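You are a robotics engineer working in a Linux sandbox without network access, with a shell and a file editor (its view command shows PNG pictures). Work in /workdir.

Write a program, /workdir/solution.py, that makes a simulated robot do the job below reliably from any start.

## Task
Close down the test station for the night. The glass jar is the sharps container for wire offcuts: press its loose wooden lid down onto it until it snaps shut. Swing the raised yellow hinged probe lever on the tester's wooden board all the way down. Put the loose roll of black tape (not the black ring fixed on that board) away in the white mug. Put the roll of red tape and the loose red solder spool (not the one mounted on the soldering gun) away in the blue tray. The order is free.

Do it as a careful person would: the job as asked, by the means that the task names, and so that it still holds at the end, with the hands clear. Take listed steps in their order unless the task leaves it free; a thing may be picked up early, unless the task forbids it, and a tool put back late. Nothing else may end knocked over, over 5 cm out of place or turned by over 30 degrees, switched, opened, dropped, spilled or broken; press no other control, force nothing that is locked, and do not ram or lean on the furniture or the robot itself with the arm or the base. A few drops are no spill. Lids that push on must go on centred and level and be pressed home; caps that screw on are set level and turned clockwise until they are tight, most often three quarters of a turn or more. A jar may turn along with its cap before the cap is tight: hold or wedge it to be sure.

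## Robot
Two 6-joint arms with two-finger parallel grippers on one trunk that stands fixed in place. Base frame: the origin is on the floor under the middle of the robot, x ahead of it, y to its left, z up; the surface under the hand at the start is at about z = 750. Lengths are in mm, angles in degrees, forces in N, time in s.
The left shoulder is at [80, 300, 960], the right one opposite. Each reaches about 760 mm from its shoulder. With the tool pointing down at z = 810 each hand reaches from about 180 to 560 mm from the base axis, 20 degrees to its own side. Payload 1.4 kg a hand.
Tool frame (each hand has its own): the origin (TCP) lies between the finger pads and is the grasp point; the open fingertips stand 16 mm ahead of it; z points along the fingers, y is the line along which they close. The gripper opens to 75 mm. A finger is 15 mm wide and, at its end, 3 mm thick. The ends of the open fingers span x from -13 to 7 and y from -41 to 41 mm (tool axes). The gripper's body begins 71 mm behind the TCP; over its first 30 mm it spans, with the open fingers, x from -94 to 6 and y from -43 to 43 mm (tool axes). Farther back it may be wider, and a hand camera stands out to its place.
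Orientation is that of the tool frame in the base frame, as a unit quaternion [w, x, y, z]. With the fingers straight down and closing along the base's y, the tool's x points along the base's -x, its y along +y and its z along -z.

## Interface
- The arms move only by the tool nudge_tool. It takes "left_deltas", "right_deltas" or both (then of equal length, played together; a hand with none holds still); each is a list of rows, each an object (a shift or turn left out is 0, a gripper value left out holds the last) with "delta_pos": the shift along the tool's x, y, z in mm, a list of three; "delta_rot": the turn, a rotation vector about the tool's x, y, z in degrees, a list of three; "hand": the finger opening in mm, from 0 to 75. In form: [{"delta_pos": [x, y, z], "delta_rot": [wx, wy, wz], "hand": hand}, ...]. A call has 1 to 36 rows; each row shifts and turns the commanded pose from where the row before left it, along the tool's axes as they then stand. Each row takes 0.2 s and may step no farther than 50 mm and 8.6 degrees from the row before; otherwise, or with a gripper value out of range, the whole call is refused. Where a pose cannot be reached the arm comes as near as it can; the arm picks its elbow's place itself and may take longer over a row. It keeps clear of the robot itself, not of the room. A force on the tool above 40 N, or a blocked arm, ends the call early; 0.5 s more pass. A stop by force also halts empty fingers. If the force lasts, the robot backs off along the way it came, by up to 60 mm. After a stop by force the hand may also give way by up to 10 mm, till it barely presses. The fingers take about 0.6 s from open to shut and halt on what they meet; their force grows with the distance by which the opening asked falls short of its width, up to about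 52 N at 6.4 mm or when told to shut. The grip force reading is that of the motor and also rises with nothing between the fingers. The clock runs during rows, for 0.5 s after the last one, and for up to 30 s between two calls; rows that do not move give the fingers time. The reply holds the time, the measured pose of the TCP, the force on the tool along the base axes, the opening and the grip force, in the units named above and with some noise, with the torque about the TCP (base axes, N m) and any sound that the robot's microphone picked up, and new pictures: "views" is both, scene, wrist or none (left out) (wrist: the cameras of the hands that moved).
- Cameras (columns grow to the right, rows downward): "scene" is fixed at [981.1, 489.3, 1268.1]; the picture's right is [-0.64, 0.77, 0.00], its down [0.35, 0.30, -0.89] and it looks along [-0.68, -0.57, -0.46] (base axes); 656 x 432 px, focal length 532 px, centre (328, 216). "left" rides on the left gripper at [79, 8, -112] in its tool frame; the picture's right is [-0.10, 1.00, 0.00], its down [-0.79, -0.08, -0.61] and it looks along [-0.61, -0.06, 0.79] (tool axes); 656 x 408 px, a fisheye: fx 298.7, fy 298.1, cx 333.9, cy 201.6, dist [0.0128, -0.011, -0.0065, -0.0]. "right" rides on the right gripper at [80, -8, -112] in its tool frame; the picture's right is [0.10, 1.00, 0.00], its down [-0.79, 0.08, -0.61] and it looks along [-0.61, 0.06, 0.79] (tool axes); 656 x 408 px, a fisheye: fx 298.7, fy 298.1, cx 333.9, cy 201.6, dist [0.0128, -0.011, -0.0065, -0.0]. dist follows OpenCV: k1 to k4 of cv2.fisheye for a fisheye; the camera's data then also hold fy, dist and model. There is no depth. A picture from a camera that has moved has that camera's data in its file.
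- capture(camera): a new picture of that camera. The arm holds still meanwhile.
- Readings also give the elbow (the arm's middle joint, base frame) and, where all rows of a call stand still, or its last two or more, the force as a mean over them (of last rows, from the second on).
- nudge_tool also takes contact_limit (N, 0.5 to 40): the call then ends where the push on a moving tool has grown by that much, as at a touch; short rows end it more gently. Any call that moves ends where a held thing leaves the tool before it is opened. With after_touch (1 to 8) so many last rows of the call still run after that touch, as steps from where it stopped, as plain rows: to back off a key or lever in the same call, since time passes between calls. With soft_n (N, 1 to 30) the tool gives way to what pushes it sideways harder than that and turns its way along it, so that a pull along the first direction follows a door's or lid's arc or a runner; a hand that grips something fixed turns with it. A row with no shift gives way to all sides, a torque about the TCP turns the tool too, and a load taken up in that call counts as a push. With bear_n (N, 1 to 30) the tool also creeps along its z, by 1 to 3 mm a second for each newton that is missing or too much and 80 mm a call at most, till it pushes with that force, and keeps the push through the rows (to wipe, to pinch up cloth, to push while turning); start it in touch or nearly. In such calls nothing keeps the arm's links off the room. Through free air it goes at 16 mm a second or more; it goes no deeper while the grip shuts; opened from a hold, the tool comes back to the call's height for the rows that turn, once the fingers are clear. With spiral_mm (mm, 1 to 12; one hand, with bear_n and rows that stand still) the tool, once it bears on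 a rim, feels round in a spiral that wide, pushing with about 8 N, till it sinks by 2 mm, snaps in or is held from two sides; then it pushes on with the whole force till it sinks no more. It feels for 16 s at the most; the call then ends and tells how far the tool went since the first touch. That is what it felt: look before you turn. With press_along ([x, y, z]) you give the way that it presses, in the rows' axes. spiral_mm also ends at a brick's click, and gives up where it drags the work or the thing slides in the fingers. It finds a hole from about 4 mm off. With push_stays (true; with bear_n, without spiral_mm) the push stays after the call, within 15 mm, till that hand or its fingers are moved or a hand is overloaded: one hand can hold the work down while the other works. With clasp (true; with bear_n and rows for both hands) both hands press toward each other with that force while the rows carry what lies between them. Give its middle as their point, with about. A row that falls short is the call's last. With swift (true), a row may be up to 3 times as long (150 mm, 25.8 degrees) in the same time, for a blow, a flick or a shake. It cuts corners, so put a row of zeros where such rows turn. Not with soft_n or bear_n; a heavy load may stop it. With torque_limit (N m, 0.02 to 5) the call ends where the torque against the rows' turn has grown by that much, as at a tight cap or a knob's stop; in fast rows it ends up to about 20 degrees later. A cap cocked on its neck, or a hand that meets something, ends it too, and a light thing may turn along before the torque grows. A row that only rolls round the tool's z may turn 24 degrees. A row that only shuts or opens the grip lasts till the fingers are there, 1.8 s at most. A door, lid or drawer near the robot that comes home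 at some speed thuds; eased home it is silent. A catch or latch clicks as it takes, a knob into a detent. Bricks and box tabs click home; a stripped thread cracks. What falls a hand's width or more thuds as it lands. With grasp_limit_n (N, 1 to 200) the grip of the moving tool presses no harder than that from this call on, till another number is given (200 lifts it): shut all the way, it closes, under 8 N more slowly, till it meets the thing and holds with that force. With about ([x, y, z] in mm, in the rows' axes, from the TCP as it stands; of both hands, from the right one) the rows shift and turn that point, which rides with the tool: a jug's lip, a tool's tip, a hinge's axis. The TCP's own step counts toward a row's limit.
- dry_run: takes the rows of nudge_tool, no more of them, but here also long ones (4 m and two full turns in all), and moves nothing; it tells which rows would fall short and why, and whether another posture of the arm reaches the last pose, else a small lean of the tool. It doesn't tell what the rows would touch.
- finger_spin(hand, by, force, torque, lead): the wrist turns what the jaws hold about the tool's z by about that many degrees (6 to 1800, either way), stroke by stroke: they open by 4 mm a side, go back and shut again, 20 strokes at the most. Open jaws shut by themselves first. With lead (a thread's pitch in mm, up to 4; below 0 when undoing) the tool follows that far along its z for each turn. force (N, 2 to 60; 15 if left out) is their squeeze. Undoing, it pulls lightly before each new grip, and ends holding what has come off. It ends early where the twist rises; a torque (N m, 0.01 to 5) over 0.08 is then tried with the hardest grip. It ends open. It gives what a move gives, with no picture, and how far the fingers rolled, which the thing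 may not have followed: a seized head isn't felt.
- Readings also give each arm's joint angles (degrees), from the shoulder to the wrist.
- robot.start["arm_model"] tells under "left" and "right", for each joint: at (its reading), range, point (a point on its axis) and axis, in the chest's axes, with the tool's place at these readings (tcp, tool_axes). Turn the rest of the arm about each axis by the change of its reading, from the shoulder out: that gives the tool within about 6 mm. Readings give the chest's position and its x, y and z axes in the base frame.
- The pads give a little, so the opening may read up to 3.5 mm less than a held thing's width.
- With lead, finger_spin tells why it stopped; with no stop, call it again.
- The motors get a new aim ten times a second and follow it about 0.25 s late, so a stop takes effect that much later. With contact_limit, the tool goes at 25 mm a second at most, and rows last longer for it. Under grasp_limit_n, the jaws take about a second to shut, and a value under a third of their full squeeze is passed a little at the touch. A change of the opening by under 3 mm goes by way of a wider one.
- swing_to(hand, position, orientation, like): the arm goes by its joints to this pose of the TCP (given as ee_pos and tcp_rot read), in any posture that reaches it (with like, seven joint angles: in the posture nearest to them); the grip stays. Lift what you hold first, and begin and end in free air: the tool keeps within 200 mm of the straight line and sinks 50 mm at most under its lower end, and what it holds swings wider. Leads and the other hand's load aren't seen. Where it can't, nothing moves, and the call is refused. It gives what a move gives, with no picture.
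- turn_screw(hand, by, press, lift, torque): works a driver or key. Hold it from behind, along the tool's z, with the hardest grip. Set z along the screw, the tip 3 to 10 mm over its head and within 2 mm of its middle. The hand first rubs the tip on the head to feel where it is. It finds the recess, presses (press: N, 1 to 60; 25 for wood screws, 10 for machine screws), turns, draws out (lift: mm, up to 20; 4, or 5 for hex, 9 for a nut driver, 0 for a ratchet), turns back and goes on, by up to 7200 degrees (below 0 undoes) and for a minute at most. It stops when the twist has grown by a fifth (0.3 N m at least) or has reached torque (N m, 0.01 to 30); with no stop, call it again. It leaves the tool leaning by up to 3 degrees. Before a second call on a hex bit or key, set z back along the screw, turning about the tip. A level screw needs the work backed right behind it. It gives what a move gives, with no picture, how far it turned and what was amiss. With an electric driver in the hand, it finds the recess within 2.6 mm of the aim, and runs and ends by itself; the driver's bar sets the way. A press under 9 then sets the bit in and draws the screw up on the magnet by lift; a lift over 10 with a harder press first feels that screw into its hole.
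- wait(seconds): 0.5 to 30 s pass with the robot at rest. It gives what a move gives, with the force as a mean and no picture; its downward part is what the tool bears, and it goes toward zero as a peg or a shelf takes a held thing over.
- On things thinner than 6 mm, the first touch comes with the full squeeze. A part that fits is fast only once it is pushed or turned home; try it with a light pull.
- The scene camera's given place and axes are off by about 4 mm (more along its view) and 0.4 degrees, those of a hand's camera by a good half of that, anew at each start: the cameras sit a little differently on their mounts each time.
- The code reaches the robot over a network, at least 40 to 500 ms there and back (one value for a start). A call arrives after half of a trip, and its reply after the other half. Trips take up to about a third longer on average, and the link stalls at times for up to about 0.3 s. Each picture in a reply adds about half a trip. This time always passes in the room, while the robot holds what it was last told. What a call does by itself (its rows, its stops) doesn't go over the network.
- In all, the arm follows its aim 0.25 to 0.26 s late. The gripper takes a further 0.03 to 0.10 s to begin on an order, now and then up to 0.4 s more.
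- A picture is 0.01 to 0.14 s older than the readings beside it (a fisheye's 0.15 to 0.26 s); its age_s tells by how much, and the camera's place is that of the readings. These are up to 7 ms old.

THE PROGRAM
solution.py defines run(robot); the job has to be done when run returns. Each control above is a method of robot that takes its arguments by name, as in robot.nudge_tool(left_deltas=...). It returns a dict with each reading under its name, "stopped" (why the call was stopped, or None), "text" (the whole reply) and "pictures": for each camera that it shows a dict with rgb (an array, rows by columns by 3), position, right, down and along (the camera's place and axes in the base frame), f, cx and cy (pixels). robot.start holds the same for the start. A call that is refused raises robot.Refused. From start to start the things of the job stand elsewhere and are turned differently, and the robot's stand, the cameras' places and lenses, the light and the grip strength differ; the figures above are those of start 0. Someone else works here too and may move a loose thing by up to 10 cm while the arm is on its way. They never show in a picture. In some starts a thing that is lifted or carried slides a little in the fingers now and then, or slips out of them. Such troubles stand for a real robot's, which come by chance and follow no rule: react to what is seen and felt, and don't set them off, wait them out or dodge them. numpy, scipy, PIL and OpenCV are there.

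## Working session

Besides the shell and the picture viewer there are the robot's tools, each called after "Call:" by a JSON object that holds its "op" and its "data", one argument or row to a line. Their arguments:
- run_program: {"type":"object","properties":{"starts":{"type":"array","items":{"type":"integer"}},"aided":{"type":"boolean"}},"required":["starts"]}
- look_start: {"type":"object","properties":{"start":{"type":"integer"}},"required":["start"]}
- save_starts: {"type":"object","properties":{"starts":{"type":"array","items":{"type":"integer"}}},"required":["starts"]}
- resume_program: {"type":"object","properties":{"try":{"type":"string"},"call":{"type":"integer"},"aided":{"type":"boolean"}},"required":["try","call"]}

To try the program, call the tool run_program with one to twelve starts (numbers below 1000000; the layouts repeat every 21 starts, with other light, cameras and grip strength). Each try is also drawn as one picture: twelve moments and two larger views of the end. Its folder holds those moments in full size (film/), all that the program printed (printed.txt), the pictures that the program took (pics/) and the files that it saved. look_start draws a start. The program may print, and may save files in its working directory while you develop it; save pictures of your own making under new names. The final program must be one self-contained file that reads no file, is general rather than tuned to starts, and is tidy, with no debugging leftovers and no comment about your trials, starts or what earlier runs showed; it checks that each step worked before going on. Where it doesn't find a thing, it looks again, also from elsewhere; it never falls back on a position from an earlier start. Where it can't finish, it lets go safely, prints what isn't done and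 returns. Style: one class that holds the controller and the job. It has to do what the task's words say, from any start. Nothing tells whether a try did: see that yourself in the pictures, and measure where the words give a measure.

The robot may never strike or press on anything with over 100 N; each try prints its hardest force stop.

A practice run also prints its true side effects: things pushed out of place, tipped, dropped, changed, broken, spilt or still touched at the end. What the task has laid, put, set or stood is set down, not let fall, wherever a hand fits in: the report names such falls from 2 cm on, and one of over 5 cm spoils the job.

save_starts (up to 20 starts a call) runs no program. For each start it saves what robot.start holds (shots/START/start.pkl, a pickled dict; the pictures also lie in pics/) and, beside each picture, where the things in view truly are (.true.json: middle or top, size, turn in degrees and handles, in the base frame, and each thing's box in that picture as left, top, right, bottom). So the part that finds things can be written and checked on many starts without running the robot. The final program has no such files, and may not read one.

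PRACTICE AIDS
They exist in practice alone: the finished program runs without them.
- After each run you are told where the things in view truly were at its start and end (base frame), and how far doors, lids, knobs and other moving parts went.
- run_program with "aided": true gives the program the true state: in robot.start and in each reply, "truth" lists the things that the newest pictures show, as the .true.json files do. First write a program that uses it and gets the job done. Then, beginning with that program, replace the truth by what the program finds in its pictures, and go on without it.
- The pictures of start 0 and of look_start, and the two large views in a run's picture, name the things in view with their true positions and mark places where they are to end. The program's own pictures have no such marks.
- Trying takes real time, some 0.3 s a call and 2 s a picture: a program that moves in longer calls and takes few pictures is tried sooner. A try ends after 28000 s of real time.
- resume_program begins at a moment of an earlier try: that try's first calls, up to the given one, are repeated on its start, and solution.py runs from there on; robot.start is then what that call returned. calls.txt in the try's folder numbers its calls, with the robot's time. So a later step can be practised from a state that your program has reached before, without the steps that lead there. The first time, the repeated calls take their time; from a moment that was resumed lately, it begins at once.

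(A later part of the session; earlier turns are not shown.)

```bash
cd /workdir/dev; cat p2.py
```

```text
# ---------------------------------------------------------------------------- the things

# Each colour is a range of (red - green) / sum, of (green - blue) / sum and of brightness,
# the last as a multiple of the wooden table's.
COLOURS = {
    'red': ((0.17, 1.0), (-0.08, 0.11), (0.25, 9)),
    'blue': ((-1.0, -0.04), (-1.0, -0.06), (0.2, 9)),
    'yellow': ((0.04, 0.26), (0.2, 1.0), (0.3, 9)),
    'white': ((-0.03, 0.07), (-0.015, 0.07), (0.6, 9)),
    'black': ((-0.05, 0.09), (-0.05, 0.09), (-1, 0.85)),
    'dark': ((-1.0, 0.17), (-1.0, 1.0), (-1, 0.36)),
    'lit': ((-1.0, 1.0), (-1.0, 1.0), (0.85, 9)),
    'wood': ((0.03, 0.2), (0.075, 0.22), (0.4, 9)),
    'pale wood': ((0.02, 0.13), (0.085, 0.19), (1.25, 9)),
}
COLOUR_BLUR = (0.04, 0.04, 0.3)
LEVER_RAISED, LEVER_LENGTH = 95, 77.0  # the lever's angle when up, and from its hinge to its peg
TRAY_FLOOR = 3.5


def circle(radius, z, count=40, span=(0, 360)):
    angles = np.radians(np.linspace(*span, count, endpoint=False))
    return np.stack([radius * np.cos(angles), radius * np.sin(angles), np.full(count, float(z))], 1)


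def cylinder(radius, low, high):
    return np.concatenate([circle(radius, low), circle(radius, high)])


def make_shape(z, radius, height, edges, spots, turns=(0,), marks=None, slack=(0, 0, 0), **more):
    """A thing about its own origin, which rests at z above the table. Edges are convex outlines with a
    colour inside (1) or outside (-1) of them. Spots have or lack a colour, and their x points to the
    camera. A search starts from each of the turns, or from those in which the marks show their colour
    best, and may rotate the shape about the base axes by about the slack."""
    return SimpleNamespace(z=TABLE + z, radius=radius, height=height, edges=edges, spots=spots, marks=marks,
                           turns=np.array([rot([0, 0, turn]) for turn in turns]), slack=np.array(slack, float), **more)


def tape_shape(colour):
    return make_shape(
        9.5, 31.0, 19.0, weight=0.4,
        edges=[(cylinder(31, -9.5, 9.5), colour, 1), (circle(20.5, 9.5), colour, -1)],
        spots=[(circle(26, 9.5, 12), colour, True), (circle(19, 9.5, 12), colour, False),
               (circle(40, -9.5, 8, (-90, 110)), colour, False),
               (np.r_[circle(5, 9.5, 3), circle(11, 9.5, 8)], 'lit', False)])


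def lever_shape(angle):
    """The lever about its hinge, with the tester's white panel beside it: y is the hinge's axis,
    and the lever swings down toward x."""
    swing = rot([0, -angle, 0])
    return make_shape(
        28.0, 30.0, 120.0, turns=range(0, 360, 8), slack=(0, 0, 8), angle=angle,
        edges=[(box_points((4, 80.5), (-9.4, 9.4), (-2.6, 2.6)) @ swing.T, 'yellow', 1),
               ((cylinder(5.4, 4, 26) + [LEVER_LENGTH, 0, 0]) @ swing.T, 'black', 1),
               (box_points((-86.5, -12.5), (-212.5, -45), [34.5]), 'white', 1)],
        spots=[(box_points([0], [0], range(15, 80, 10)), 'yellow', True),
               (box_points([0], (-24, 24), (15, 35, 55)), 'yellow', False)],
        marks=(box_points((-76, -62, -36, -22), range(-200, -50, 16), [34.5]), 'white'))


def fingers_shape(opening):
    ends = FINGER[FINGER[:, 0] >= -20]
    return SimpleNamespace(edges=[(finger_points(opening, side, ends), 'black', 1) for side in (1, -1)])


SHAPES = {
    'red tape': tape_shape('red'),
    'black tape': tape_shape('black'),
    'spool': make_shape(
        14.0, 27.0, 28.0, weight=1.8,
        edges=[(cylinder(27, 12, 14), 'red', 1), (cylinder(27, -14, 14), 'red', 1)],
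        spots=[(circle(9, 14, 6), 'red', True), (circle(19, 14, 10), 'red', True),
               (circle(38, 14, 8, (70, 320)), 'red', False)]),
    'mug': make_shape(
        47.5, 39.0, 95.0,
        edges=[(cylinder(38.7, -44, 47), 'white', 1), (circle(38.7, 47), 'white', 1)],
        spots=[(box_points([0], (-28, 0, 28), (-25, 0, 25, 45)), 'white', True),
               (box_points([0], (-50, 50), (-30, 0, 30)), 'white', False)]),
    'lid': make_shape(
        91.0, 46.0, 122.0, slack=(12, 12, 0),
        edges=[(circle(44, 12), 'pale wood', 1), (np.r_[cylinder(45, -2.5, 10.5), circle(43, 12.5)], 'wood', 1)],
        spots=[(np.r_[circle(14, 12, 4), circle(30, 12, 10)], 'pale wood', True),
               (circle(66, 12, 10, (50, 339)), 'pale wood', False)]),
    'tray': make_shape(
        15.0, 115.0, 30.0, turns=range(0, 180, 30), slack=(0, 0, 12),
        edges=[(np.r_[box_points((-94, 94), (-64, 64), [15]), box_points((-90, 90), (-60, 60), [-15])], 'blue', 1)],
        spots=[(np.r_[circle(30, 0, 6), circle(58, 0, 14)], 'blue', True), (circle(125, 0, 12), 'blue', False)]),
    'lever': lever_shape(LEVER_RAISED),
}
# The middle line of the mug's handle, for each direction in which it may point.
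HANDLES = np.array([np.array([(52, 0, 33), (63, 0, 28), (70, 0, 18), (71, 0, 5), (66, 0, -8), (56, 0, -17)])
                    @ rot([0, 0, turn]).T for turn in range(0, 360, 6)])
TRAY_RIM = np.r_[box_points(np.linspace(-93, 93, 19), (-63, 63), [0]),
                 box_points((-93, 93), np.linspace(-53, 53, 11), [0])]

# ---------------------------------------------------------------------------- vision


def project(view, points):
    """Pixels of points, in a pinhole or a fisheye camera."""
    x, y, z = np.moveaxis((points - view.position) @ view.axes.T, -1, 0)
    if view.dist is None:
        scale = 1 / np.maximum(z, 1e-3)
    else:
        radius = np.hypot(x, y) + 1e-9
        angle = np.arctan2(radius, z)
        scale = angle * np.polyval([*view.dist[::-1], 1], angle ** 2) / radius
    return np.stack([x * scale, y * scale], -1) * view.focal + view.centre


def sample(image, pixels):
    """Interpolated values at a two-dimensional array of pixels; zero outside the picture."""
    return cv2.remap(image, np.clip(pixels, -9, 9999).astype(np.float32), None, cv2.INTER_LINEAR)


def make_view(picture):
    """A picture with its camera, a map of each colour and a map of where it shows the scene."""
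    rgb = cv2.GaussianBlur(picture['rgb'].astype(np.float32), (0, 0), 0.7)
    view = SimpleNamespace(
        position=np.array(picture['position'], float), rgb=rgb, dist=picture.get('dist'),
        axes=np.array([picture['right'], picture['down'], picture['along']], float),
        focal=np.array([picture['f'], picture.get('fy', picture['f'])]),
        centre=np.array([picture['cx'], picture['cy']]))
    total = rgb.sum(2)
    reddish, yellowish = np.moveaxis(-np.diff(rgb, axis=2), 2, 0) / (total + 30)
    wooden = (reddish > 0.03) & (reddish < 0.2) & (yellowish > 0.1)
    features = (reddish, yellowish, total / np.median(total[wooden] if wooden.any() else total))
    view.colour = {}
    for name, ranges in COLOURS.items():
        inside = [np.minimum(feature - low, high - feature) / blur
                  for feature, (low, high), blur in zip(features, ranges, COLOUR_BLUR)]
        view.colour[name] = np.clip(np.min(inside, 0) + 0.5, 0, 1).astype(np.float32)
    view.colour['black'] = np.maximum(view.colour['black'], view.colour['dark'])
    view.seen = np.ones(total.shape, np.float32)
    if view.dist is not None:
        rows, columns = np.indices(total.shape)
        view.seen[np.hypot(columns - view.centre[0], rows - view.centre[1]) > 1.06 * view.focal[0]] = 0
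    return view


def cover(view, points):
    """Mark the part of a picture that a convex body hides."""
    hull = cv2.convexHull(project(view, points).round().astype(np.int32))
    cv2.fillConvexPoly(view.seen, hull, 0)
    cv2.polylines(view.seen, [hull], True, 0, 5)


def colour_share(view, points, colour, wanted):
    """For each row of points, the share that has, or lacks, a colour. Hidden points count in part."""
    pixels = project(view, points)
    seen, has = sample(view.seen, pixels), sample(view.colour[colour], pixels)
    return ((has if wanted else 1 - has) * seen + (0.3 if wanted else 0.8) * (1 - seen)).mean(1)


def spot_score(view, shape, positions):
    """How well the colours fit the shape at each of the positions, from 0 to 1."""
    toward = (view.position - positions) * [1, 1, 0]
    toward /= np.linalg.norm(toward, axis=1, keepdims=True) + 1e-9
    frames = np.stack([toward, np.cross(UP, toward), np.broadcast_to(UP, toward.shape)], 1)
    return np.prod([colour_share(view, positions[:, None] + points @ frames, colour, wanted)
                    for points, colour, wanted in shape.spots], 0)


def likely_turns(view, shape, position):
    """The axes with which a shape at a position best shows its marks."""
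    if shape.marks is None:
        return shape.turns
    points, colour = shape.marks
    shares = colour_share(view, position + points @ shape.turns.transpose(0, 2, 1), colour, True)
    return shape.turns[np.argsort(shares)[-4:]]


def outline(view, vertices, count):
    """Evenly spaced points on the silhouette of a convex body, with its outward normals in the picture."""
    pixels = project(view, vertices)
    order = cv2.convexHull(pixels.astype(np.float32), returnPoints=False).ravel()
    order = np.append(order, order[0])
    length = np.r_[0, np.cumsum(np.linalg.norm(np.diff(pixels[order], axis=0), axis=1))]
    along = (np.arange(count) + 0.5) / count * length[-1]
    points, behind, ahead = (np.stack([np.interp(along + shift, length, c) for c in vertices[order].T], 1)
                             for shift in (0, -1, 1))
    tangents = project(view, ahead) - project(view, behind)
    normals = tangents[:, ::-1] * [1, -1]
    return points, normals / (np.linalg.norm(normals, axis=1, keepdims=True) + 1e-9)


def edge_profiles(view, shape, position, axes, reach):
    """For points on the shape's outlines: how much the picture looks like that edge at each half
    pixel along the normal, whether the point is in view, and how a shift or turn would move it."""
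    offsets = np.arange(-2 * reach - 4, 2 * reach + 5) / 2
    profiles, seen, slopes = [], [], []
    for index, (vertices, colour, side) in enumerate(shape.edges):
        points, normals = outline(view, position + vertices @ axes.T, 40 if index else 80)
        normals = normals * side
        pixels = project(view, points)
        line = pixels[:, None] + offsets[:, None] * normals[:, None]
        rgb, has, clear = (sample(image, line) for image in (view.rgb, view.colour[colour], view.seen))
        contrast = np.linalg.norm(rgb[:, 6:-2] - rgb[:, 2:-6], axis=2)
        profiles.append(has[:, :-8] * (1 - 0.5 * has[:, 8:]) * contrast / (contrast + 20) * clear[:, 4:-4])
        seen.append(clear[:, len(offsets) // 2])
        shift = np.stack([((project(view, points + e) - pixels) * normals).sum(1) for e in np.eye(3)], 1)
        slopes.append(np.c_[shift, np.radians(np.cross(points - position, shift))])
    return np.concatenate(profiles), np.concatenate(seen), np.concatenate(slopes)


def fit_shape(view, shape, position, axes, doubt):
    """Shift and turn a shape till its outlines lie on the picture's edges (cross-entropy search).
    The doubt tells how far off it may be along and about the base axes."""
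    rng = np.random.default_rng(0)
    doubt = np.maximum(doubt, 1e-3)
    moved, covariance, reach = np.zeros(6), np.diag(doubt ** 2), 40
    for _ in range(10):
        profiles, seen, slopes = edge_profiles(view, shape, position, axes, reach)
        steps = rng.multivariate_normal(np.zeros(6), covariance, 900, check_valid='ignore')
        moves = steps @ slopes.T
        blur = np.median(moves.std(0))
        profiles = gaussian_filter1d(profiles, max(0.5 * blur, 0.7), axis=1)
        bins = np.clip(np.rint(2 * (moves + reach)), 0, 4 * reach).astype(int)
        merit = profiles[np.arange(len(slopes)), bins].mean(1)
        merit *= 1 - 0.008 * np.square((moved + steps) / doubt).sum(1)
        best = steps[np.argsort(merit)[-40:]]
        step, covariance = best.mean(0), 1.8 * np.cov(best.T)
        position, axes, moved = position + step[:3], rot(step[3:]) @ axes, moved + step
        reach = int(np.clip(3 * blur + 3, 4, 40))
    profiles, seen, _ = edge_profiles(view, shape, position, axes, 1)
    return SimpleNamespace(position=position, axes=axes, seen=seen.mean(),
                           score=profiles.max(1).sum() / max(seen.sum(), 0.45 * len(seen)))


def find_shape(view, shape, centre, radius, height_doubt):
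    """Fits of a shape at the likeliest places within a radius of the centre, best first.
    Places seen at a grazing angle are left out."""
    steps = np.arange(-radius, radius + 1, 6.0)
    places = box_points(centre[0] + steps, centre[1] + steps, [shape.z])
    steep = np.linalg.norm(places[:, :2] - view.position[:2], axis=1) < 2.6 * (view.position[2] - TABLE)
    places = places[steep & (np.linalg.norm(places[:, :2] - centre[:2], axis=1) <= radius)]
    if len(places) == 0:
        return []
    scores = spot_score(view, shape, places)
    spread, lean = max(shape.radius / 5, height_doubt), 0.3 * height_doubt
    doubt = np.array([spread, spread, height_doubt, *np.hypot(shape.slack, (lean, lean, 0))])
    floor, fits = max(0.12, 0.4 * scores.max()), []
    while scores.max() > floor and len(fits) < 4:
        place = places[scores.argmax()]
        scores[np.linalg.norm(places - place, axis=1) < max(shape.radius, 40)] = 0
        fit = max((fit_shape(view, shape, place, axes, doubt) for axes in likely_turns(view, shape, place)),
                  key=lambda fit: fit.score)
        fit.score *= np.sqrt(spot_score(view, shape, fit.position[None])[0]) * min(1, fit.seen / 0.55)
        fits.append(fit)
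    return sorted(fits, key=lambda fit: -fit.score)
```

```bash
cd /workdir/dev; sed -n 1,380p p3.py
```

```text
# ---------------------------------------------------------------------------- the job

WORK_AREA = np.array([450.0, 0.0, TABLE]), 420.0  # middle and radius of the table within reach
# Where a hand goes to look over the table: x, y toward its own side, z, heading inward, tilt.
LOOKOUTS = ((350, 190, 1040, 15, 19), (330, 90, 990, 25, 8), (480, 170, 1000, 20, 28), (330, 330, 1010, -10, 14))
REST = np.array([300.0, 330.0, 980.0])
TRAVEL_HEIGHT = 925.0
# Least scores: of a thing seen again where it was, of a new find, and of a find that overrules
# a place which is out of view.
LIKELY, SURE, CERTAIN = 0.33, 0.44, 0.56
SURPRISING = 16.0  # squared standard deviations
GRASP_POINT = np.array([-0.5, 0.0, 7.0])  # in the tool frame: on the axis of a held roll or spool
LID_TOUCH = 39.5  # how far from its middle the lid is tipped level
ATTEMPTS = 4
# The Kalman filter's state: the errors of each arm's joint readings, the error of the scene
# camera's direction, and the position of each thing.
PART = {'left': slice(0, 6), 'right': slice(6, 12), 'scene': slice(12, 15),
        **{name: slice(15 + 3 * i, 18 + 3 * i) for i, name in enumerate(SHAPES)}}


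class Station:
    """Drives the robot and does the job. A step that goes wrong raises RuntimeError and is tried again."""

    def __init__(self, robot):
        self.robot = robot
        self.state = robot.start
        self.estimate = np.zeros(15 + 3 * len(SHAPES))
        self.covariance = np.diag(np.square([1.0, 1.2, 1.2, 1.6, 1.6, 2.0] * 2 + [0.6] * 3 + [0] * 3 * len(SHAPES)))
        self.mounts = {hand: [] for hand in HANDS}  # how far each hand's camera was seen to sit off
        self.aim = {hand: self.pose(hand) for hand in HANDS}  # where each tool is meant to be
        self.told = dict(self.aim)  # the pose that its motors were given for that
        self.sag = {hand: np.zeros(6) for hand in HANDS}
        self.resting = set()
        self.sounds = []
        self.shapes = dict(SHAPES)
        self.things = {}  # the position and axes of each thing whose place is known
        self.handle_votes = np.zeros(len(HANDLES))
        self.held = None
        self.grasps = []  # the place, hand and tool axes of each grasp that was begun
        self.done = set()

    # ------------------------------------------------------------------ moving

    def reading(self, hand):
        w, x, y, z = self.state[hand + '_tcp_rot']
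        return np.array(self.state[hand + '_ee_pos'], float), Rotation.from_quat([x, y, z, w]).as_matrix()

    def joints(self, hand):
        """The true joint angles, as far as the readings' errors are known."""
        return inverse_kinematics(hand, *self.reading(hand)) + self.estimate[PART[hand]]

    def pose(self, hand):
        return forward_kinematics(hand, self.joints(hand))[:2]

    def opening(self, hand):
        return self.state[hand + '_grip_width']

    def reachable(self, hand, position, axes):
        q = inverse_kinematics(hand, position, axes) - self.estimate[PART[hand]]
        return bool(np.all(q > JOINT_MIN + JOINT_SPARE) and np.all(q < JOINT_MAX - JOINT_SPARE))

    def nudge(self, hand, rows, **options):
        """Play rows on one arm. If it is stopped, take its pose afresh and raise."""
        for first in range(0, len(rows), 36):
            self.state = self.robot.nudge_tool(**{hand + '_deltas': rows[first:first + 36]}, **options)
            lines = self.state['text'].splitlines()
            self.sounds += [line for line in lines if line.startswith('heard')]
            trouble = self.state['stopped'] or next((line for line in lines if 'out of reach' in line), None)
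            if trouble:
                self.aim[hand], self.told[hand] = self.pose(hand), self.reading(hand)
                raise RuntimeError(trouble)

    def rows_to(self, hand, position, axes):
        """Rows that take the commanded pose to a new one."""
        start, start_axes = self.told[hand]
        shift, turn = position - start, rotation_vector(start_axes.T @ axes)
        count = int(max(np.linalg.norm(shift) / 48, np.linalg.norm(turn) / 8.4)) + 1
        self.told[hand] = position, axes
        return [{'delta_pos': (shift @ start_axes @ rot(turn * i / count) / count).tolist(),
                 'delta_rot': (turn / count).tolist()} for i in range(count)]

    def follow(self, hand, poses, step=28.0, press=0.0):
        """Go through poses along straight lines, within the joints' limits and allowing for their
        friction, sag and load; press adds a downward force. Returns the joints' error at the end."""
        self.resting.discard(hand)
        error, last, rows = self.estimate[PART[hand]], self.joints(hand), []
        if self.held and self.held.hand == hand:
            press -= SHAPES[self.held.name].weight
        for pose in poses:
            for position, axes in poses_between(self.aim[hand], pose, step):
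                q = np.clip(inverse_kinematics(hand, position, axes), JOINT_MIN + error, JOINT_MAX + error)
                lead = JOINT_LAG * np.tanh((q - last) / 0.15) + press_offsets(hand, q, press)
                rows += self.rows_to(hand, *forward_kinematics(hand, q + lead - error - self.sag[hand])[:2])
                last = q
            self.aim[hand] = pose
        self.nudge(hand, rows)
        return self.joints(hand) - last

    def move(self, hand, position, axes=None, **options):
        return self.follow(hand, [(position, self.aim[hand][1] if axes is None else axes)], **options)

    def settle(self, hand, position, axes=None, step=14.0, within=2.0):
        """Move through free air and correct till the tool is there."""
        for _ in range(4):
            error = self.move(hand, position, axes, step=step)
            miss = np.linalg.norm((self.pose(hand)[0] - position) * [1, 1, 0.6])
            if miss > 14:
                raise RuntimeError('something is in the way')
            self.sag[hand] += 0.6 * np.clip(error, -1.5, 1.5)
            if miss < within:
                break

    def travel(self, hand, position, axes):
        """Go to a pose over the top of everything on the table, with the other arm out of the way."""
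        for other in set(HANDS) - {hand}:
            self.rest(other)
        self.cross(hand, position, axes)

    def cross(self, hand, position, axes):
        start, start_axes = self.aim[hand]
        self.follow(hand, [(at_height(start, max(start[2], TRAVEL_HEIGHT)), start_axes),
                           (at_height(position, max(position[2], TRAVEL_HEIGHT)), axes), (position, axes)])

    def rest(self, hand):
        if hand not in self.resting:
            self.cross(hand, REST * [1, np.sign(SHOULDER[hand][1]), 1], tool_axes(0, 10))
            self.resting.add(hand)

    def grip(self, hand, opening, force=200):
        self.nudge(hand, [{'hand': float(opening)}], grasp_limit_n=force)
        return self.opening(hand)

    def fingertip(self, hand):
        position, axes = self.pose(hand)
        return position + axes @ FINGERTIP

    def bear(self, hand, spot, force):
        """Press down with the fingertips at the height where they are, while going to a spot."""
        tip = at_height(spot, self.fingertip(hand)[2])
        self.move(hand, tip - self.aim[hand][1] @ FINGERTIP, step=2.0, press=force)

    # ------------------------------------------------------------------ seeing

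    def view(self, camera):
        """A new picture, with its camera put where it truly is and what the hand hides marked."""
        view = make_view(self.robot.capture(camera=camera)['pictures'][camera])
        view.camera, view.estimate = camera, self.estimate.copy()
        if camera == 'scene':
            view.axes = view.axes @ rot(self.estimate[PART[camera]]).T
            view.pivots, view.hinges = view.position, np.eye(3)
            return view
        read_position, read_axes = self.reading(camera)
        position, axes, view.pivots, view.hinges = forward_kinematics(camera, self.joints(camera))
        view.position = position + axes @ read_axes.T @ (view.position - read_position)
        view.axes = view.axes @ read_axes @ axes.T
        opening, mounts = self.opening(camera), self.mounts[camera]
        if opening > 70 and not self.held:
            fingers = fit_shape(view, fingers_shape(opening), position, axes, [2.5, 2.5, 2.5, 0, 0, 0])
            mounts.append((*(fingers.position - position) @ axes, fingers.score ** 6))
        if mounts:
            view.position = view.position - axes @ np.average(mounts, 0, np.array(mounts)[:, 3] + 1e-9)[:3]
        body = box_points((-94, 6), (-60, 0, 60), (-68, -110))
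        for points in (finger_points(opening, 1), finger_points(opening, -1), body):
            cover(view, position + points @ axes.T)
        if self.held and self.held.hand == camera:
            self.see_held(view, position, axes)
        return view

    def see_held(self, view, position, axes):
        """See how the held thing now lies in the fingers, and mark what it hides."""
        held, shape = self.held, SHAPES[self.held.name]
        fit = fit_shape(view, shape, position + axes @ held.offset, axes @ held.turn, [3, 3, 4, 6, 6, 6])
        if fit.score > LIKELY:
            held.offset, held.turn = (fit.position - position) @ axes, axes.T @ fit.axes
        cover(view, position + self.load_points() @ axes.T)

    def slopes(self, view, name, point):
        """How the gap between a point seen and the named thing changes with the filter's state."""
        slopes = np.zeros((3, len(self.estimate)))
        slopes[:, PART[view.camera]] = np.radians(np.cross(view.hinges, point - view.pivots)).T
        slopes[:, PART[name]] = -np.eye(3)
        return slopes

    def track(self, view, name, shape, shifted=0.0):
        """Fit a shape where its thing is expected, give or take so far."""
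        thing = self.things[name]
        slopes = self.slopes(view, name, thing.position)
        doubt = np.minimum(2 + np.sqrt(np.diag(slopes @ self.covariance @ slopes.T)), 14) + [shifted, shifted, 0]
        lean = 0.25 * doubt[2]
        axes = thing.axes if name == 'lid' else rot([0, 0, bearing(thing.axes[:, 0])])
        return fit_shape(view, shape, thing.position, axes, np.r_[doubt, np.hypot(shape.slack / 4, (lean, lean, 0))])

    def spot(self, view, name):
        """The best fit of a thing in a picture, where it was or where it may have got to, or None."""
        shape, fits, area, needed = self.shapes[name], [], WORK_AREA, SURE
        if name in self.things:
            area = self.things[name].position, 125.0
            in_view = sample(view.seen, project(view, area[0] + circle(shape.radius, 0, 12))[None]).mean()
            needed = SURE if in_view > 0.6 else CERTAIN
            if in_view > 0:
                fits += [fit for fit in [self.track(view, name, shape)] if fit.score > LIKELY]
            if in_view > 0 and name == 'tray':
                fits += [fit for fit in [self.track(view, name, shape, 28.0)] if fit.score > SURE]
        if shape is SHAPES[name]:
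            height_doubt = 0.0 if view.camera == 'scene' else 5.0 if len(self.mounts[view.camera]) > 1 else 10.0
            fits += [fit for fit in find_shape(view, shape, *area, height_doubt) if fit.score > needed]
        return max(fits, key=lambda fit: fit.score, default=None)

    def surprise(self, view, name, fit):
        """For a fit: its squared distance from the estimate in standard deviations, and the filter's
        estimate and covariance once it is taken in."""
        ray, slopes = fit.position - view.position, self.slopes(view, name, fit.position)
        gap = fit.position - view.estimate[PART[name]] + slopes @ (self.estimate - view.estimate)
        across = 0.7 + np.linalg.norm(ray) / 300
        noise = (across ** 2 * np.eye(3) + 0.018 ** 2 * np.outer(ray, ray)) / max(fit.seen, 0.2) ** 2
        weight = np.linalg.inv(slopes @ self.covariance @ slopes.T + noise)
        gain = self.covariance @ slopes.T @ weight
        return gap @ weight @ gap, self.estimate - gain @ gap, self.covariance - gain @ slopes @ self.covariance

    def place(self, name, position, axes, doubt):
        """Start afresh with where a thing is."""
        part = PART[name]
        self.things[name] = SimpleNamespace(position=position, axes=axes)
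        self.estimate[part] = position
        self.covariance[part], self.covariance[:, part] = 0, 0
        self.covariance[part, part] = np.diag(np.square(doubt))

    def take_in(self, view, name, fit):
        """Bring the filter up to date with a fit. A thing that is not where it was has been moved:
        it rests on the table or in the tray or, failing that, on something else."""
        for height_doubt in (3.5 if name == 'lid' else 1.0, 40.0):
            if name in self.things and self.surprise(view, name, fit)[0] < SURPRISING:
                break
            floor = TRAY_FLOOR if name in ('red tape', 'spool', 'black tape') and self.over_tray(fit.position) else 0
            self.place(name, at_height(fit.position, SHAPES[name].z + floor), fit.axes, (100, 100, height_doubt))
        _, self.estimate, self.covariance = self.surprise(view, name, fit)
        self.things[name].axes = fit.axes
        for known, thing in self.things.items():
            thing.position = self.estimate[PART[known]].copy()

    def look(self, camera):
        """Take a picture and bring the things up to date; returns the fits of those seen in it."""
        if camera in HANDS:
            self.covariance[PART[camera], PART[camera]] += 0.1 ** 2 * np.eye(6)
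        view = self.view(camera)
        left_out = self.held and self.held.name, camera == 'scene' and 'tray'  # the jar hides the tray there
        fits = {name: self.spot(view, name) for name in SHAPES if name not in left_out}
        fits = {name: fit for name, fit in fits.items() if fit}
        seen = {name: fit for name, fit in fits.items()
                if not any(other.score > fit.score and np.linalg.norm(other.position - fit.position) < 30
                           for rival, other in fits.items() if 'tray' not in (name, rival))}
        surprises = {name: self.surprise(view, name, seen[name])[0] for name in seen if name in self.things}
        if sum(surprise > SURPRISING for surprise in surprises.values()) > 1:  # rather, the camera is off
            self.covariance[PART[camera], PART[camera]] += 4 * np.eye(len(view.hinges))
        seen = {name: fit for name, fit in seen.items() if fit.score > SURE or surprises[name] < SURPRISING}
        for name in sorted(seen, key=lambda name: surprises.get(name, np.inf)):
            self.take_in(view, name, seen[name])
        if 'mug' in seen:
            cover(view, seen['mug'].position + cylinder(41, -48, 49))
            self.handle_votes += colour_share(view, seen['mug'].position + HANDLES, 'white', True)
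        return seen

    def look_out(self, hand, x, y, z, heading, tilt):
        side = np.sign(SHOULDER[hand][1])
        self.grip(hand, FULL_OPENING)
        self.travel(hand, np.array([x, side * y, z], float), tool_axes(-side * heading, tilt))
        return self.look(hand)

    def look_from_afar(self):
        for hand in HANDS:
            self.rest(hand)
        return self.look('scene')

    def locate(self, name):
        """Look from one place after another till a thing is found."""
        for lookout, hand in itertools.product(LOOKOUTS, HANDS):
            if name not in self.things and hand == HANDS[0]:
                self.look_from_afar()
            if name not in self.things:
                self.look_out(hand, *lookout)
        if name not in self.things:
            raise RuntimeError(f'the {name} is not to be seen')
        return self.things[name]

    def sight(self, hand, name):
        """See a thing with the hand's camera, or else forget where it was."""
        if name not in self.look(hand):
            self.things.pop(name, None)
            raise RuntimeError(f'the {name} is not where it was')
        return self.things[name]

    def close_in(self, hand, name, axes, goal, back):
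        """Come up along the fingers' line to a distance back from where goal() wants the tool, and
        look again from there. Raises if the thing has been moved meanwhile."""
        for _ in range(3):
            expected = goal()
            self.settle(hand, expected - back * axes[:, 2], axes)
            self.sight(hand, name)
            off = np.linalg.norm(goal() - expected)
            if off > 25:
                raise RuntimeError(f'the {name} has been moved')
            if off < 5:
                break

    # ------------------------------------------------------------------ keeping clear

    def posts(self, without=()):
        """The trunk and the things as upright cylinders (x, y, radius, top)."""
        posts = list(TRUNK)
        for name, thing in self.things.items():
            shape = self.shapes[name]
            if name in without:
                continue
            if name == 'tray':
                posts += [(x, y, 2.0, TABLE + shape.height) for x, y, _ in thing.position + TRAY_RIM @ thing.axes.T]
            elif name == 'lever':
                points = (self.lever_point(shape.angle, along, 10) for along in range(0, 81, 20))
                posts += [(x, y, 20.0, z + 18) for x, y, z in points]
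            elif name == 'lid':
                posts.append((*thing.position[:2], shape.radius, TABLE + (101 if name in self.done else shape.height)))
            else:
                posts.append((*thing.position[:2], shape.radius, thing.position[2] + shape.height / 2))
            if name == 'mug':
                posts += [(x, y, 12.0, z + 8) for x, y, z in thing.position + HANDLES[self.handle_votes.argmax()]]
        return np.array(posts)

    @staticmethod
    def crowding(points, posts):
        """A cost for coming near the posts."""
        room = clearance(points, posts)
        return max(0.0, 20 - room) ** 2 / 6 if room > -1 else np.inf

    def stance(self, hands, heading, point, offset, tilts, stray=0):
        """A hand and tool axes, as near as may be to the heading and the first tilt, that reach a
        point with the offset in the tool frame and can draw back from it."""
        for aside, tilt, hand in itertools.product(sorted(range(-stray, stray + 1, 10), key=abs), tilts, hands):
            axes = tool_axes(heading + aside, tilt)
            position = point - axes @ offset
            if all(self.reachable(hand, position + shift, axes) for shift in (12 * UP, -60 * axes[:, 2])):
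                return hand, axes
        raise RuntimeError('it is out of reach')

    @staticmethod
    def nearest_hands(point):
        return sorted(HANDS, key=lambda hand: distance(point, SHOULDER[hand]))

    # ------------------------------------------------------------------ the lid

    def snapped(self):
        return any('snap' in sound for sound in self.sounds)

    def close_lid(self):
        normal = self.locate('lid').axes[:, 2]
        self.look_from_afar()
        lid = self.things['lid']
        normal = normal + lid.axes[:, 2]
        hands = self.nearest_hands(lid.position)
        if slope(normal) > 7:
            hands = [self.centre_lid(hands, normal)]
        self.press_lid(hands)

    def centre_lid(self, hands, normal):
        """A lid that hangs askew in the jar's mouth jams when pressed. Tip it level by its high edge,
        then draw it across the rim till it drops in. Returns the hand that did it."""
        def goal():
            axes_of_lid = rot([0, 0, bearing(normal)]) @ rot([0, slope(normal), 0])
            return self.things['lid'].position + axes_of_lid @ [-LID_TOUCH, 0, 12] - axes @ FINGERTIP

        top = self.things['lid'].position + 25 * UP - 40 * direction(bearing(normal))
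        hand, axes = self.stance(hands, bearing(normal), top, FINGERTIP, range(20, 42, 3), 40)
        self.grip(hand, 0)
        self.travel(hand, goal() - 90 * axes[:, 2], axes)
        normal = normal + self.sight(hand, 'lid').axes[:, 2]
        self.close_in(hand, 'lid', axes, goal, 35)
        self.settle(hand, goal() + 5 * UP, step=6.0, within=1.2)
        low = direction(bearing(normal))
        level = goal() - slope(normal) / 19 * (7 * low + 10 * UP)
        self.follow(hand, [(goal(), axes), (level, axes)], step=2.5)
        spot = level + axes @ FINGERTIP
```

```bash
cd /workdir/dev; sed -n 381,730p p3.py; cat hook.py; cat sumlog.sh
```

```text
        for _ in range(2):
            self.bear(hand, spot, 4.5)
        start = self.fingertip(hand)
        for drawn in range(4, 48, 3):
            tip = self.fingertip(hand)
            if self.snapped() or tip[2] < min(start[2], spot[2] + 4) - 5 or (tip - start) @ low > 22:
                break
            self.bear(hand, spot + drawn * low, 4.5)
        self.move(hand, self.pose(hand)[0] + 30 * UP - 8 * low, step=8.0)
        self.place('lid', at_height(self.things['lid'].position + 6 * low, SHAPES['lid'].z - 2), np.eye(3), (8, 8, 4))
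        return hand

    def press_lid(self, hands):
        """Press on the lid's middle till it snaps."""
        def goal():
            return self.things['lid'].position + 12.5 * UP - axes @ (FINGERTIP + [3, 0, 0])

        centre = self.things['lid'].position
        hand, axes = self.stance(hands[:1], bearing(centre - SHOULDER[hands[0]]), centre + 20 * UP,
                                 FINGERTIP, range(16, 50, 3))
        self.grip(hand, 0)
        self.travel(hand, goal() - 80 * axes[:, 2], axes)
        if slope(self.sight(hand, 'lid').axes[:, 2]) > 7:
            raise RuntimeError('the lid is still askew')
        self.settle(hand, goal() + 12 * UP)
        self.move(hand, goal(), step=6.0)
        for force in (5, 10, 15, 22, 28):
            self.bear(hand, goal() + axes @ FINGERTIP, force)
            if force >= 15 and self.snapped():
                break
        self.bear(hand, goal() + axes @ FINGERTIP, 0)
        self.move(hand, goal() - 80 * axes[:, 2], step=14.0)
        if slope(self.sight(hand, 'lid').axes[:, 2]) > 7 or not self.snapped():
            raise RuntimeError('the lid has not snapped shut')

    # ------------------------------------------------------------------ the lever

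    def lever_point(self, angle, along=LEVER_LENGTH, above=22.0):
        """A point that rides on the lever at an angle; by default, where its peg is held."""
        lever = self.things['lever']
        return lever.position + rot([0, 0, bearing(lever.axes[:, 0])]) @ rot([0, -angle, 0]) @ [along, 0, above]

    def see_lever(self, hand):
        """See the angle at which the lever stands."""
        view = self.view(hand)
        score, angle = max((self.track(view, 'lever', lever_shape(angle)).score, angle)
                           for angle in range(0, LEVER_RAISED + 1, 5))
        if score < LIKELY:
            raise RuntimeError('the lever is not to be seen')
        self.shapes['lever'] = lever_shape(angle)
        return angle

    def lower_lever(self):
        """Hold the lever by its peg and guide it down along its arc."""
        def goal():
            return self.lever_point(self.shapes['lever'].angle) - axes @ hold

        def stance(hands):
            return self.stance(hands, bearing(-self.things['lever'].axes[:, 0]),
                               self.lever_point(self.shapes['lever'].angle), hold, range(14, 42, 3), 20)

        def overlook():
            return self.lever_point(0, 95, 150) - axes @ hold

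        hold = np.array([1.0, 0.0, 8.5])
        hand, axes = stance(self.nearest_hands(self.locate('lever').position))
        self.grip(hand, 42)
        self.travel(hand, overlook(), axes)
        if self.shapes['lever'].angle < LEVER_RAISED and self.see_lever(hand) <= 5:
            return
        self.look(hand)
        hand, axes = stance([hand])
        self.move(hand, goal() - 70 * axes[:, 2], axes)
        self.close_in(hand, 'lever', axes, goal, 32)
        self.settle(hand, goal(), step=8.0)
        if not 7 < self.grip(hand, 0, force=12) < 24:
            raise RuntimeError('the fingers missed the lever')
        angles = [*range(self.shapes['lever'].angle - 5, 10, -5), 10, 7, 5, 3, 2, 1, 0, -1, -2, -3]
        self.shapes['lever'] = lever_shape(LEVER_RAISED - 5)
        self.follow(hand, [(self.lever_point(angle) - axes @ hold, axes) for angle in angles], step=8.0)
        for force in (1.5, 3.0, 4.5, 1.5):
            self.move(hand, self.aim[hand][0], press=force)
        self.grip(hand, 36)
        self.follow(hand, [(self.aim[hand][0] + 50 * UP, axes), (overlook(), axes)], step=16.0)
        if self.see_lever(hand) > 5:
            raise RuntimeError('the lever is not down')

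    # ------------------------------------------------------------------ putting things away

    def load_points(self):
        """Points on the held thing, in the tool frame."""
        shape = SHAPES[self.held.name]
        return self.held.offset + cylinder(shape.radius, -shape.height / 2, shape.height / 2)[::2] @ self.held.turn.T

    @staticmethod
    def grasp_position(name, centre, axes):
        """Where the tool takes a thing with that centre: its fingertips just clear of the table."""
        lowest = axes @ (FINGERTIP + [5, 0, 0])
        return at_height(centre - axes @ GRASP_POINT, centre[2] - SHAPES[name].height / 2 + 3 - lowest[2])

    def tray_places(self, name, hand, tilt):
        """(cost, centre, axes) of the ways to set a thing down in the tray. The end that is nearer
        to what is still to come is kept free."""
        tray, shape, posts = self.things['tray'], SHAPES[name], self.posts(without=[name])
        to_come = [self.things[other].position for other in {'red tape', 'spool'} - {name} - self.done
                   if other in self.things]
        fingers = hand_points(2 * shape.radius + 10)
        for x, y in itertools.product((-56, -44, 44, 56), (0, -13, 13, -26, 26)):
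            centre = tray.position + tray.axes @ [x, y, 0]
            centre[2] = shape.z + TRAY_FLOOR
            cost = self.crowding(centre + circle(shape.radius, -shape.height / 2, 16), posts)
            cost -= sum(0.3 * (distance(centre, other) - distance(tray.position, other)) for other in to_come)
            for aside in range(-60, 61, 20) if np.isfinite(cost) else ():
                axes = tool_axes(bearing(centre - SHOULDER[hand]) + aside, tilt)
                position = self.grasp_position(name, centre, axes)
                if self.reachable(hand, position, axes) and self.reachable(hand, position + 50 * UP, axes):
                    yield cost + self.crowding(position + fingers @ axes.T, posts) + 0.04 * abs(aside), centre, axes

    def repetition(self, centre, hand, axes):
        """A cost for grasping a thing that still lies at a place in a way that was tried there before."""
        return sum(max(0.0, 25 - np.linalg.norm(rotation_vector(axes.T @ tried)))
                   for place, by, tried in self.grasps if by == hand and distance(place, centre) < 15)

    def plan_pick(self, name, into):
        """The hand, tilt and tool axes that take a thing with most room, and also reach where it goes."""
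        centre, posts, fingers = self.things[name].position, self.posts(without=[name]), hand_points(FULL_OPENING)
        plans = []
        for hand, tilt in itertools.product(HANDS, range(12, 49, 6)):
            picks = []
            for aside in range(-75, 76, 15):
                axes = tool_axes(bearing(centre - SHOULDER[hand]) + aside, tilt)
                position = self.grasp_position(name, centre, axes)
                if all(self.reachable(hand, position + shift, axes) for shift in (0, 45 * UP, -110 * axes[:, 2])):
                    points = np.concatenate([position + (fingers - [0, 0, back]) @ axes.T for back in (0, 20, 45, 80)])
                    cost = self.crowding(points, posts) + self.repetition(centre, hand, axes)
                    picks.append((cost + 0.3 * tilt + 0.05 * abs(aside), axes))
            if picks:
                cost, axes = min(picks, key=lambda pick: pick[0])
                if into == 'tray':
                    cost += min((place[0] for place in self.tray_places(name, hand, tilt)), default=np.inf)
                else:
                    cost += 0.1 * distance(self.things[into].position, SHOULDER[hand]) - 0.15 * tilt
                plans.append((cost + 0.02 * distance(centre, SHOULDER[hand]), hand, tilt, axes))
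        plans = [plan for plan in plans if np.isfinite(plan[0])]
        if not plans:
            raise RuntimeError(f'the {name} is out of reach')
        return min(plans, key=lambda plan: plan[0])[1:]

    def pick(self, name, into):
        def goal():
            return self.grasp_position(name, self.things[name].position, axes)

        self.locate(into)
        self.locate(name)
        for _ in range(3):
            hand, tilt, axes = self.plan_pick(name, into)
            expected = goal()
            self.grip(hand, FULL_OPENING)
            self.travel(hand, expected - 130 * axes[:, 2], axes)
            self.sight(hand, name)
            if distance(goal(), expected) < 15:
                break
        self.grasps.append((self.things[name].position, hand, axes))
        self.close_in(hand, name, axes, goal, 40)
        position, thing = goal(), self.things[name]
        if clearance(position + hand_points(FULL_OPENING) @ axes.T, self.posts(without=[name])) < -3:
            raise RuntimeError(f'something has been put next to the {name}')
        self.move(hand, position, step=7.0)
        if self.pose(hand)[0][2] > position[2] + 8:
            raise RuntimeError(f'the fingers came down on the {name}')
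        if abs(self.grip(hand, 0) - 2 * SHAPES[name].radius + 3) > 6:
            raise RuntimeError(f'the fingers missed the {name}')
        self.held = SimpleNamespace(name=name, hand=hand, tilt=tilt, taken=self.aim[hand], turn=axes.T,
                                    offset=(thing.position - position) @ axes)
        del self.things[name]
        self.move(hand, position + 20 * UP, step=7.0)
        self.check_hold()

    def check_hold(self):
        if self.opening(self.held.hand) < 12:
            raise RuntimeError(f'the {self.held.name} has slipped out')

    def carry(self, position, axes):
        """Take the held thing to a pose by the lowest way that is clear, in case it slips."""
        hand, posts = self.held.hand, self.posts()
        points = np.r_[hand_points(self.opening(hand)), self.load_points()]

        def room(poses):
            return min(clearance(where + points @ how.T, posts) for where, how in poses)

        start, start_axes = self.aim[hand]
        middle, middle_axes = poses_between((start, start_axes), (position, axes), count=2)[0]
        across = direction(bearing(position - start) + 90)
        for rise, swerve in itertools.product(range(0, 140, 10), (0, 15, -15, 30, -30)):
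            z = max(start[2], position[2]) + rise
            way = [(at_height(start, z), start_axes), (at_height(middle + swerve * across, z), middle_axes),
                   (at_height(position, z), axes)]
            needed = min(14.0, room(way[:1]), room(way[2:])) - 1
            if room(poses_between(*way[:2], 15) + poses_between(*way[1:], 15)) > max(needed, 4):
                break
        self.follow(hand, way + [(position, axes)], step=20.0)
        self.check_hold()

    def set_down(self, position):
        """Lower the held thing till it stands with the tool at a position, and let go."""
        hand = self.held.hand
        self.move(hand, position - 2 * UP, step=6.0, press=SHAPES[self.held.name].weight)
        self.check_hold()
        if self.pose(hand)[0][2] > position[2] + 10:
            self.move(hand, position + 45 * UP, step=10.0)
            raise RuntimeError(f'something lies under the {self.held.name}')
        self.grip(hand, min(self.opening(hand) + 12, FULL_OPENING))
        self.held = None

    def over_tray(self, point):
        tray = self.things.get('tray')
        return bool(tray) and bool(np.all(np.abs((point - tray.position) @ tray.axes)[:2] < (74, 44)))

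    def in_tray(self, name):
        position = self.things[name].position
        return self.over_tray(position) and position[2] < SHAPES[name].z + TRAY_FLOOR + 10

    def put_in_tray(self, name):
        def place():
            places = [(cost + 0.05 * distance(centre, self.aim[hand][0]), centre, axes)
                      for cost, centre, axes in self.tray_places(name, hand, self.held.tilt) if np.isfinite(cost)]
            if not places:
                raise RuntimeError('there is no room in the tray within reach')
            _, centre, axes = min(places, key=lambda way: way[0])
            lowest = (self.load_points() @ axes.T)[:, 2].min()
            return centre, at_height(centre - axes @ self.held.offset, TABLE + TRAY_FLOOR - lowest), axes

        self.locate('tray')
        self.locate(name)
        if self.in_tray(name):
            return
        self.pick(name, 'tray')
        hand = self.held.hand
        centre, position, axes = place()
        for _ in range(3):
            self.carry(position + 42 * UP, axes)
            self.sight(hand, 'tray')
            centre, position, axes = place()
            if distance(position, self.aim[hand][0]) < 15:
                break
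        self.settle(hand, position + 34 * UP, axes, within=3.0)
        self.set_down(position)
        self.place(name, centre, np.eye(3), (4, 4, 1))
        self.follow(hand, [(position + 40 * UP, axes), (position + 40 * UP - 110 * axes[:, 2], axes)], step=16.0)
        self.sight(hand, name)
        if not self.in_tray(name):
            raise RuntimeError(f'the {name} is not in the tray')

    def put_in_mug(self, name):
        """The hand does not fit into the mug: it lets go with its fingertips just over the rim."""
        def mouth():
            return self.things['mug'].position + SHAPES['mug'].height / 2 * UP

        def goal():
            lowest = axes @ (FINGERTIP + [5, 0, 0])
            return at_height(mouth() - axes @ self.held.offset, mouth()[2] + 5 - lowest[2])

        self.pick(name, 'mug')
        hand = self.held.hand
        for _ in range(4):
            expected = mouth()
            _, axes = self.stance([hand], bearing(expected - SHOULDER[hand]), expected + 36 * UP,
                                  self.held.offset, range(self.held.tilt, 60, 2))
            self.carry(goal() + 27 * UP, axes)
            self.sight(hand, 'mug')
            if distance(mouth(), expected) < 12:
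                break
        self.settle(hand, goal() + 14 * UP, step=8.0, within=1.5)
        self.sight(hand, 'mug')
        self.settle(hand, goal() + 8 * UP, step=4.0, within=1.5)
        self.settle(hand, goal(), step=4.0)
        self.check_hold()
        for _ in range(4):  # fingers that have sunk into the mug cannot open, and must not stay spread
            if self.grip(hand, 72) > 69 or self.grip(hand, 45) < 50:
                break
            self.move(hand, self.aim[hand][0] + 5 * UP)
        self.held = None
        above = self.aim[hand][0] + 25 * UP
        self.follow(hand, [(above, axes), (above - 90 * axes[:, 2], axes)], step=14.0)
        if name in self.look(hand) and not self.in_mug(name):
            raise RuntimeError(f'the {name} is not in the mug')

    def in_mug(self, name):
        thing, mug = self.things[name], self.things['mug']
        return distance(thing.position, mug.position) < 25 and thing.position[2] < mug.position[2] + 25

    # ------------------------------------------------------------------ the whole job

    def recover(self):
        """After a step went wrong: put back what is held, let go and draw the hands back."""
        if self.held and self.grip(self.held.hand, 0) > 12:
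            position, axes = self.held.taken
            self.carry(position + 20 * UP, axes)
            self.set_down(position)
        self.held = None
        for hand in set(HANDS) - self.resting:
            if self.opening(hand) > 4:
                self.grip(hand, min(self.opening(hand) + 25, FULL_OPENING))
            position, axes = self.aim[hand]
            if position[2] < TRAVEL_HEIGHT:
                self.follow(hand, [(position + 25 * UP, axes), (position + 25 * UP - 50 * axes[:, 2], axes)], step=14.0)

    def inspect(self):
        """Look over the table with both hands, and take back what is not as it should be."""
        for hand in HANDS[::-1]:
            seen = self.look_out(hand, *LOOKOUTS[0])
            self.done -= {name for name in ('red tape', 'spool') if name in seen and not self.in_tray(name)}
            if 'black tape' in seen and not ('mug' in self.things and self.in_mug('black tape')):
                self.done.discard('black tape')

    def attempt(self, label, step, *arguments):
        try:
            step(*arguments)
            return True
        except (RuntimeError, self.robot.Refused) as trouble:
            print(f'{label}: {trouble}')
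            return False

    def close_down(self):
        steps = {'lid': (self.close_lid,), 'lever': (self.lower_lever,),
                 'red tape': (self.put_in_tray, 'red tape'), 'spool': (self.put_in_tray, 'spool'),
                 'black tape': (self.put_in_mug, 'black tape')}
        self.attempt('survey', self.inspect)
        for _ in range(2):
            for name, _ in itertools.product(steps, range(ATTEMPTS)):
                if name in self.done:
                    continue
                if self.attempt(name, *steps[name]):
                    self.done.add(name)
                else:
                    self.attempt('recovery', self.recover)
            self.attempt('inspection', self.inspect)
            if self.done == set(steps):
                break
        for hand in HANDS:
            self.attempt('rest', self.rest, hand)
        undone = [name for name in steps if name not in self.done]
        print('Not done: ' + ', '.join(undone) if undone else 'The test station is closed down.')


def run(robot):
    Station(robot).close_down()


import pickle, time, sys
np.set_printoptions(precision=1,suppress=True,linewidth=170)
def truths(L):
    T={}
    for t in L:
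        n=t['name']; c=np.array(t['centre'],float)
        if n=='insulating tape': T.setdefault('tapes',[]).append(c)
        elif n=='probe lever': T['lever']=np.array(t['pivot']); T['angle']=t['now']
        elif n=='lid': T[n]=c; T['tilt']=t['tilt']
        elif n=='glass storage jar': T['jar']=c
        elif n=='mug': T[n]=c-19*direction(t['yaw'])+[0,0,.5]; T['myaw']=t['yaw']%360
        elif n=='blue tray': T['tray']=c
        elif n=='solder spool': T['spool']=c
    return T
class Dev(Station):
    n=0; truth={}
    def log(s,*a):
        with open('log.txt','a') as f: print(f"[{s.state['clock']:.0f}]",*a,file=f)
    def __init__(s,robot):
        super().__init__(robot); cap=robot.capture; outer=s
        class R:
            def __getattr__(_,k): return getattr(robot,k)
            def capture(_,camera):
                r=cap(camera=camera); outer.n+=1
                d={'pic':r['pictures'][camera],'cam':camera,'tag':outer.tag,'state':{k:v for k,v in outer.state.items() if k not in('pictures','truth','arm_model')},'truth':r.get('truth',[]),'held':outer.held and dict(vars(outer.held)),
                   'mem':{k:getattr(outer,k) for k in('things','estimate','covariance','mounts','done','handle_votes')},'angle':outer.shapes['lever'].angle}
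                pickle.dump(d,open(f'snap_{outer.n:03d}_{camera}.pkl','wb')); outer.truth=truths(r.get('truth',[])); return r
        s.robot=R(); s.tag=''
    def nudge(s,hand,rows,**o):
        try: super().nudge(hand,rows,**o)
        finally:
            f=sys._getframe(1); names=[]
            while f and len(names)<5: names.append(f.f_code.co_name); f=f.f_back
            p,R=s.pose(hand); keys=('clock','_ee_pos','_tcp_rot','_contact_force','_mean force','_ft_torque','_grip_width','_grasp_force','_joint angles','_elbow','chest','joints allow')
            s.log('/'.join(n for n in names[::-1] if n not in('follow','move','attempt','close_down','run','nudge')),hand[0],len(rows),'aim',s.aim[hand][0],'err',p-s.aim[hand][0],'w',s.opening(hand),*[l for l in s.state['text'].split('\n') if not any(k in l.split(':')[0] for k in keys)])
    def look(s,cam):
        seen=super().look(cam); out=[]; T=s.truth
        for k,v in seen.items():
            p=s.things[k].position; c=T.get('tapes',[]) if 'tape' in k else [T[k]] if k in T else []
            out.append(f"{k[:5]}:{v.score:.2f}"+('[%.0f,%.0f,%.0f]'%tuple(p) if not c else '(%.0f,%.0f,%.0f)'%tuple(min((p-x for x in c),key=np.linalg.norm)))+(f' s{slope(v.axes[:,2]):.0f}@{bearing(v.axes[:,2]):.0f}' if k=='lid' else ''))
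        s.log(f'LOOK {s.n}',cam,*out,*([f"TRUE lid {T['lid']} {T['tilt']} jar {T.get('jar')}"] if s.tag=='lid' and 'lid' in T else []),*([f'HELD {s.held.offset} lean {slope(s.pose(cam)[1]@s.held.turn[:,2]):.0f}'] if s.held and cam==s.held.hand else [])); return seen
    def place(s,name,position,axes,doubt):
        if name in s.things: s.log('PLACE',name,s.things[name].position,'->',position,doubt)
        super().place(name,position,axes,doubt)
    def see_lever(s,hand):
        a=super().see_lever(hand); s.log('LEVER',s.n,a,'true',s.truth.get('angle')); return a
    def attempt(s,label,step,*a):
        if label!='recovery': s.tag=label
        s.log('=====',label)
        def wrapped():
            try: step(*a)
            except Exception as e: s.log('TROUBLE',label,repr(e)); raise
        return super().attempt(label,wrapped)
    def plan_pick(s,name,into):
        t=time.process_time(); r=super().plan_pick(name,into); p=s.grasp_position(name,s.things[name].position,r[2])
        s.log('PLAN','handle',s.handle_votes.argmax()*6,s.truth.get('myaw'),r[0],'tilt',r[1],'head %.0f'%bearing(-r[2][:,0]),'clear %.0f'%clearance(p+hand_points(75)@r[2].T,s.posts([name])),'%.1fs'%(time.process_time()-t)); return r
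def run(robot):
    Dev(robot).close_down()
#!/bin/bash
# short summary of a run's logs
for d in /workdir/runs/$1_start*; do echo "--- $(basename $d) $(tail -1 $d/log.txt | cut -d' ' -f1) $(tail -1 $d/printed.txt | cut -c1-80)"; grep -h "TROUBLE\|LEVER\|thud" $d/log.txt | sed 's/wrapped\///; s/RuntimeError//; s/; the commanded pose is now the measured one//; s/ aim .*heard/ heard/' | cut -c1-150; done
```

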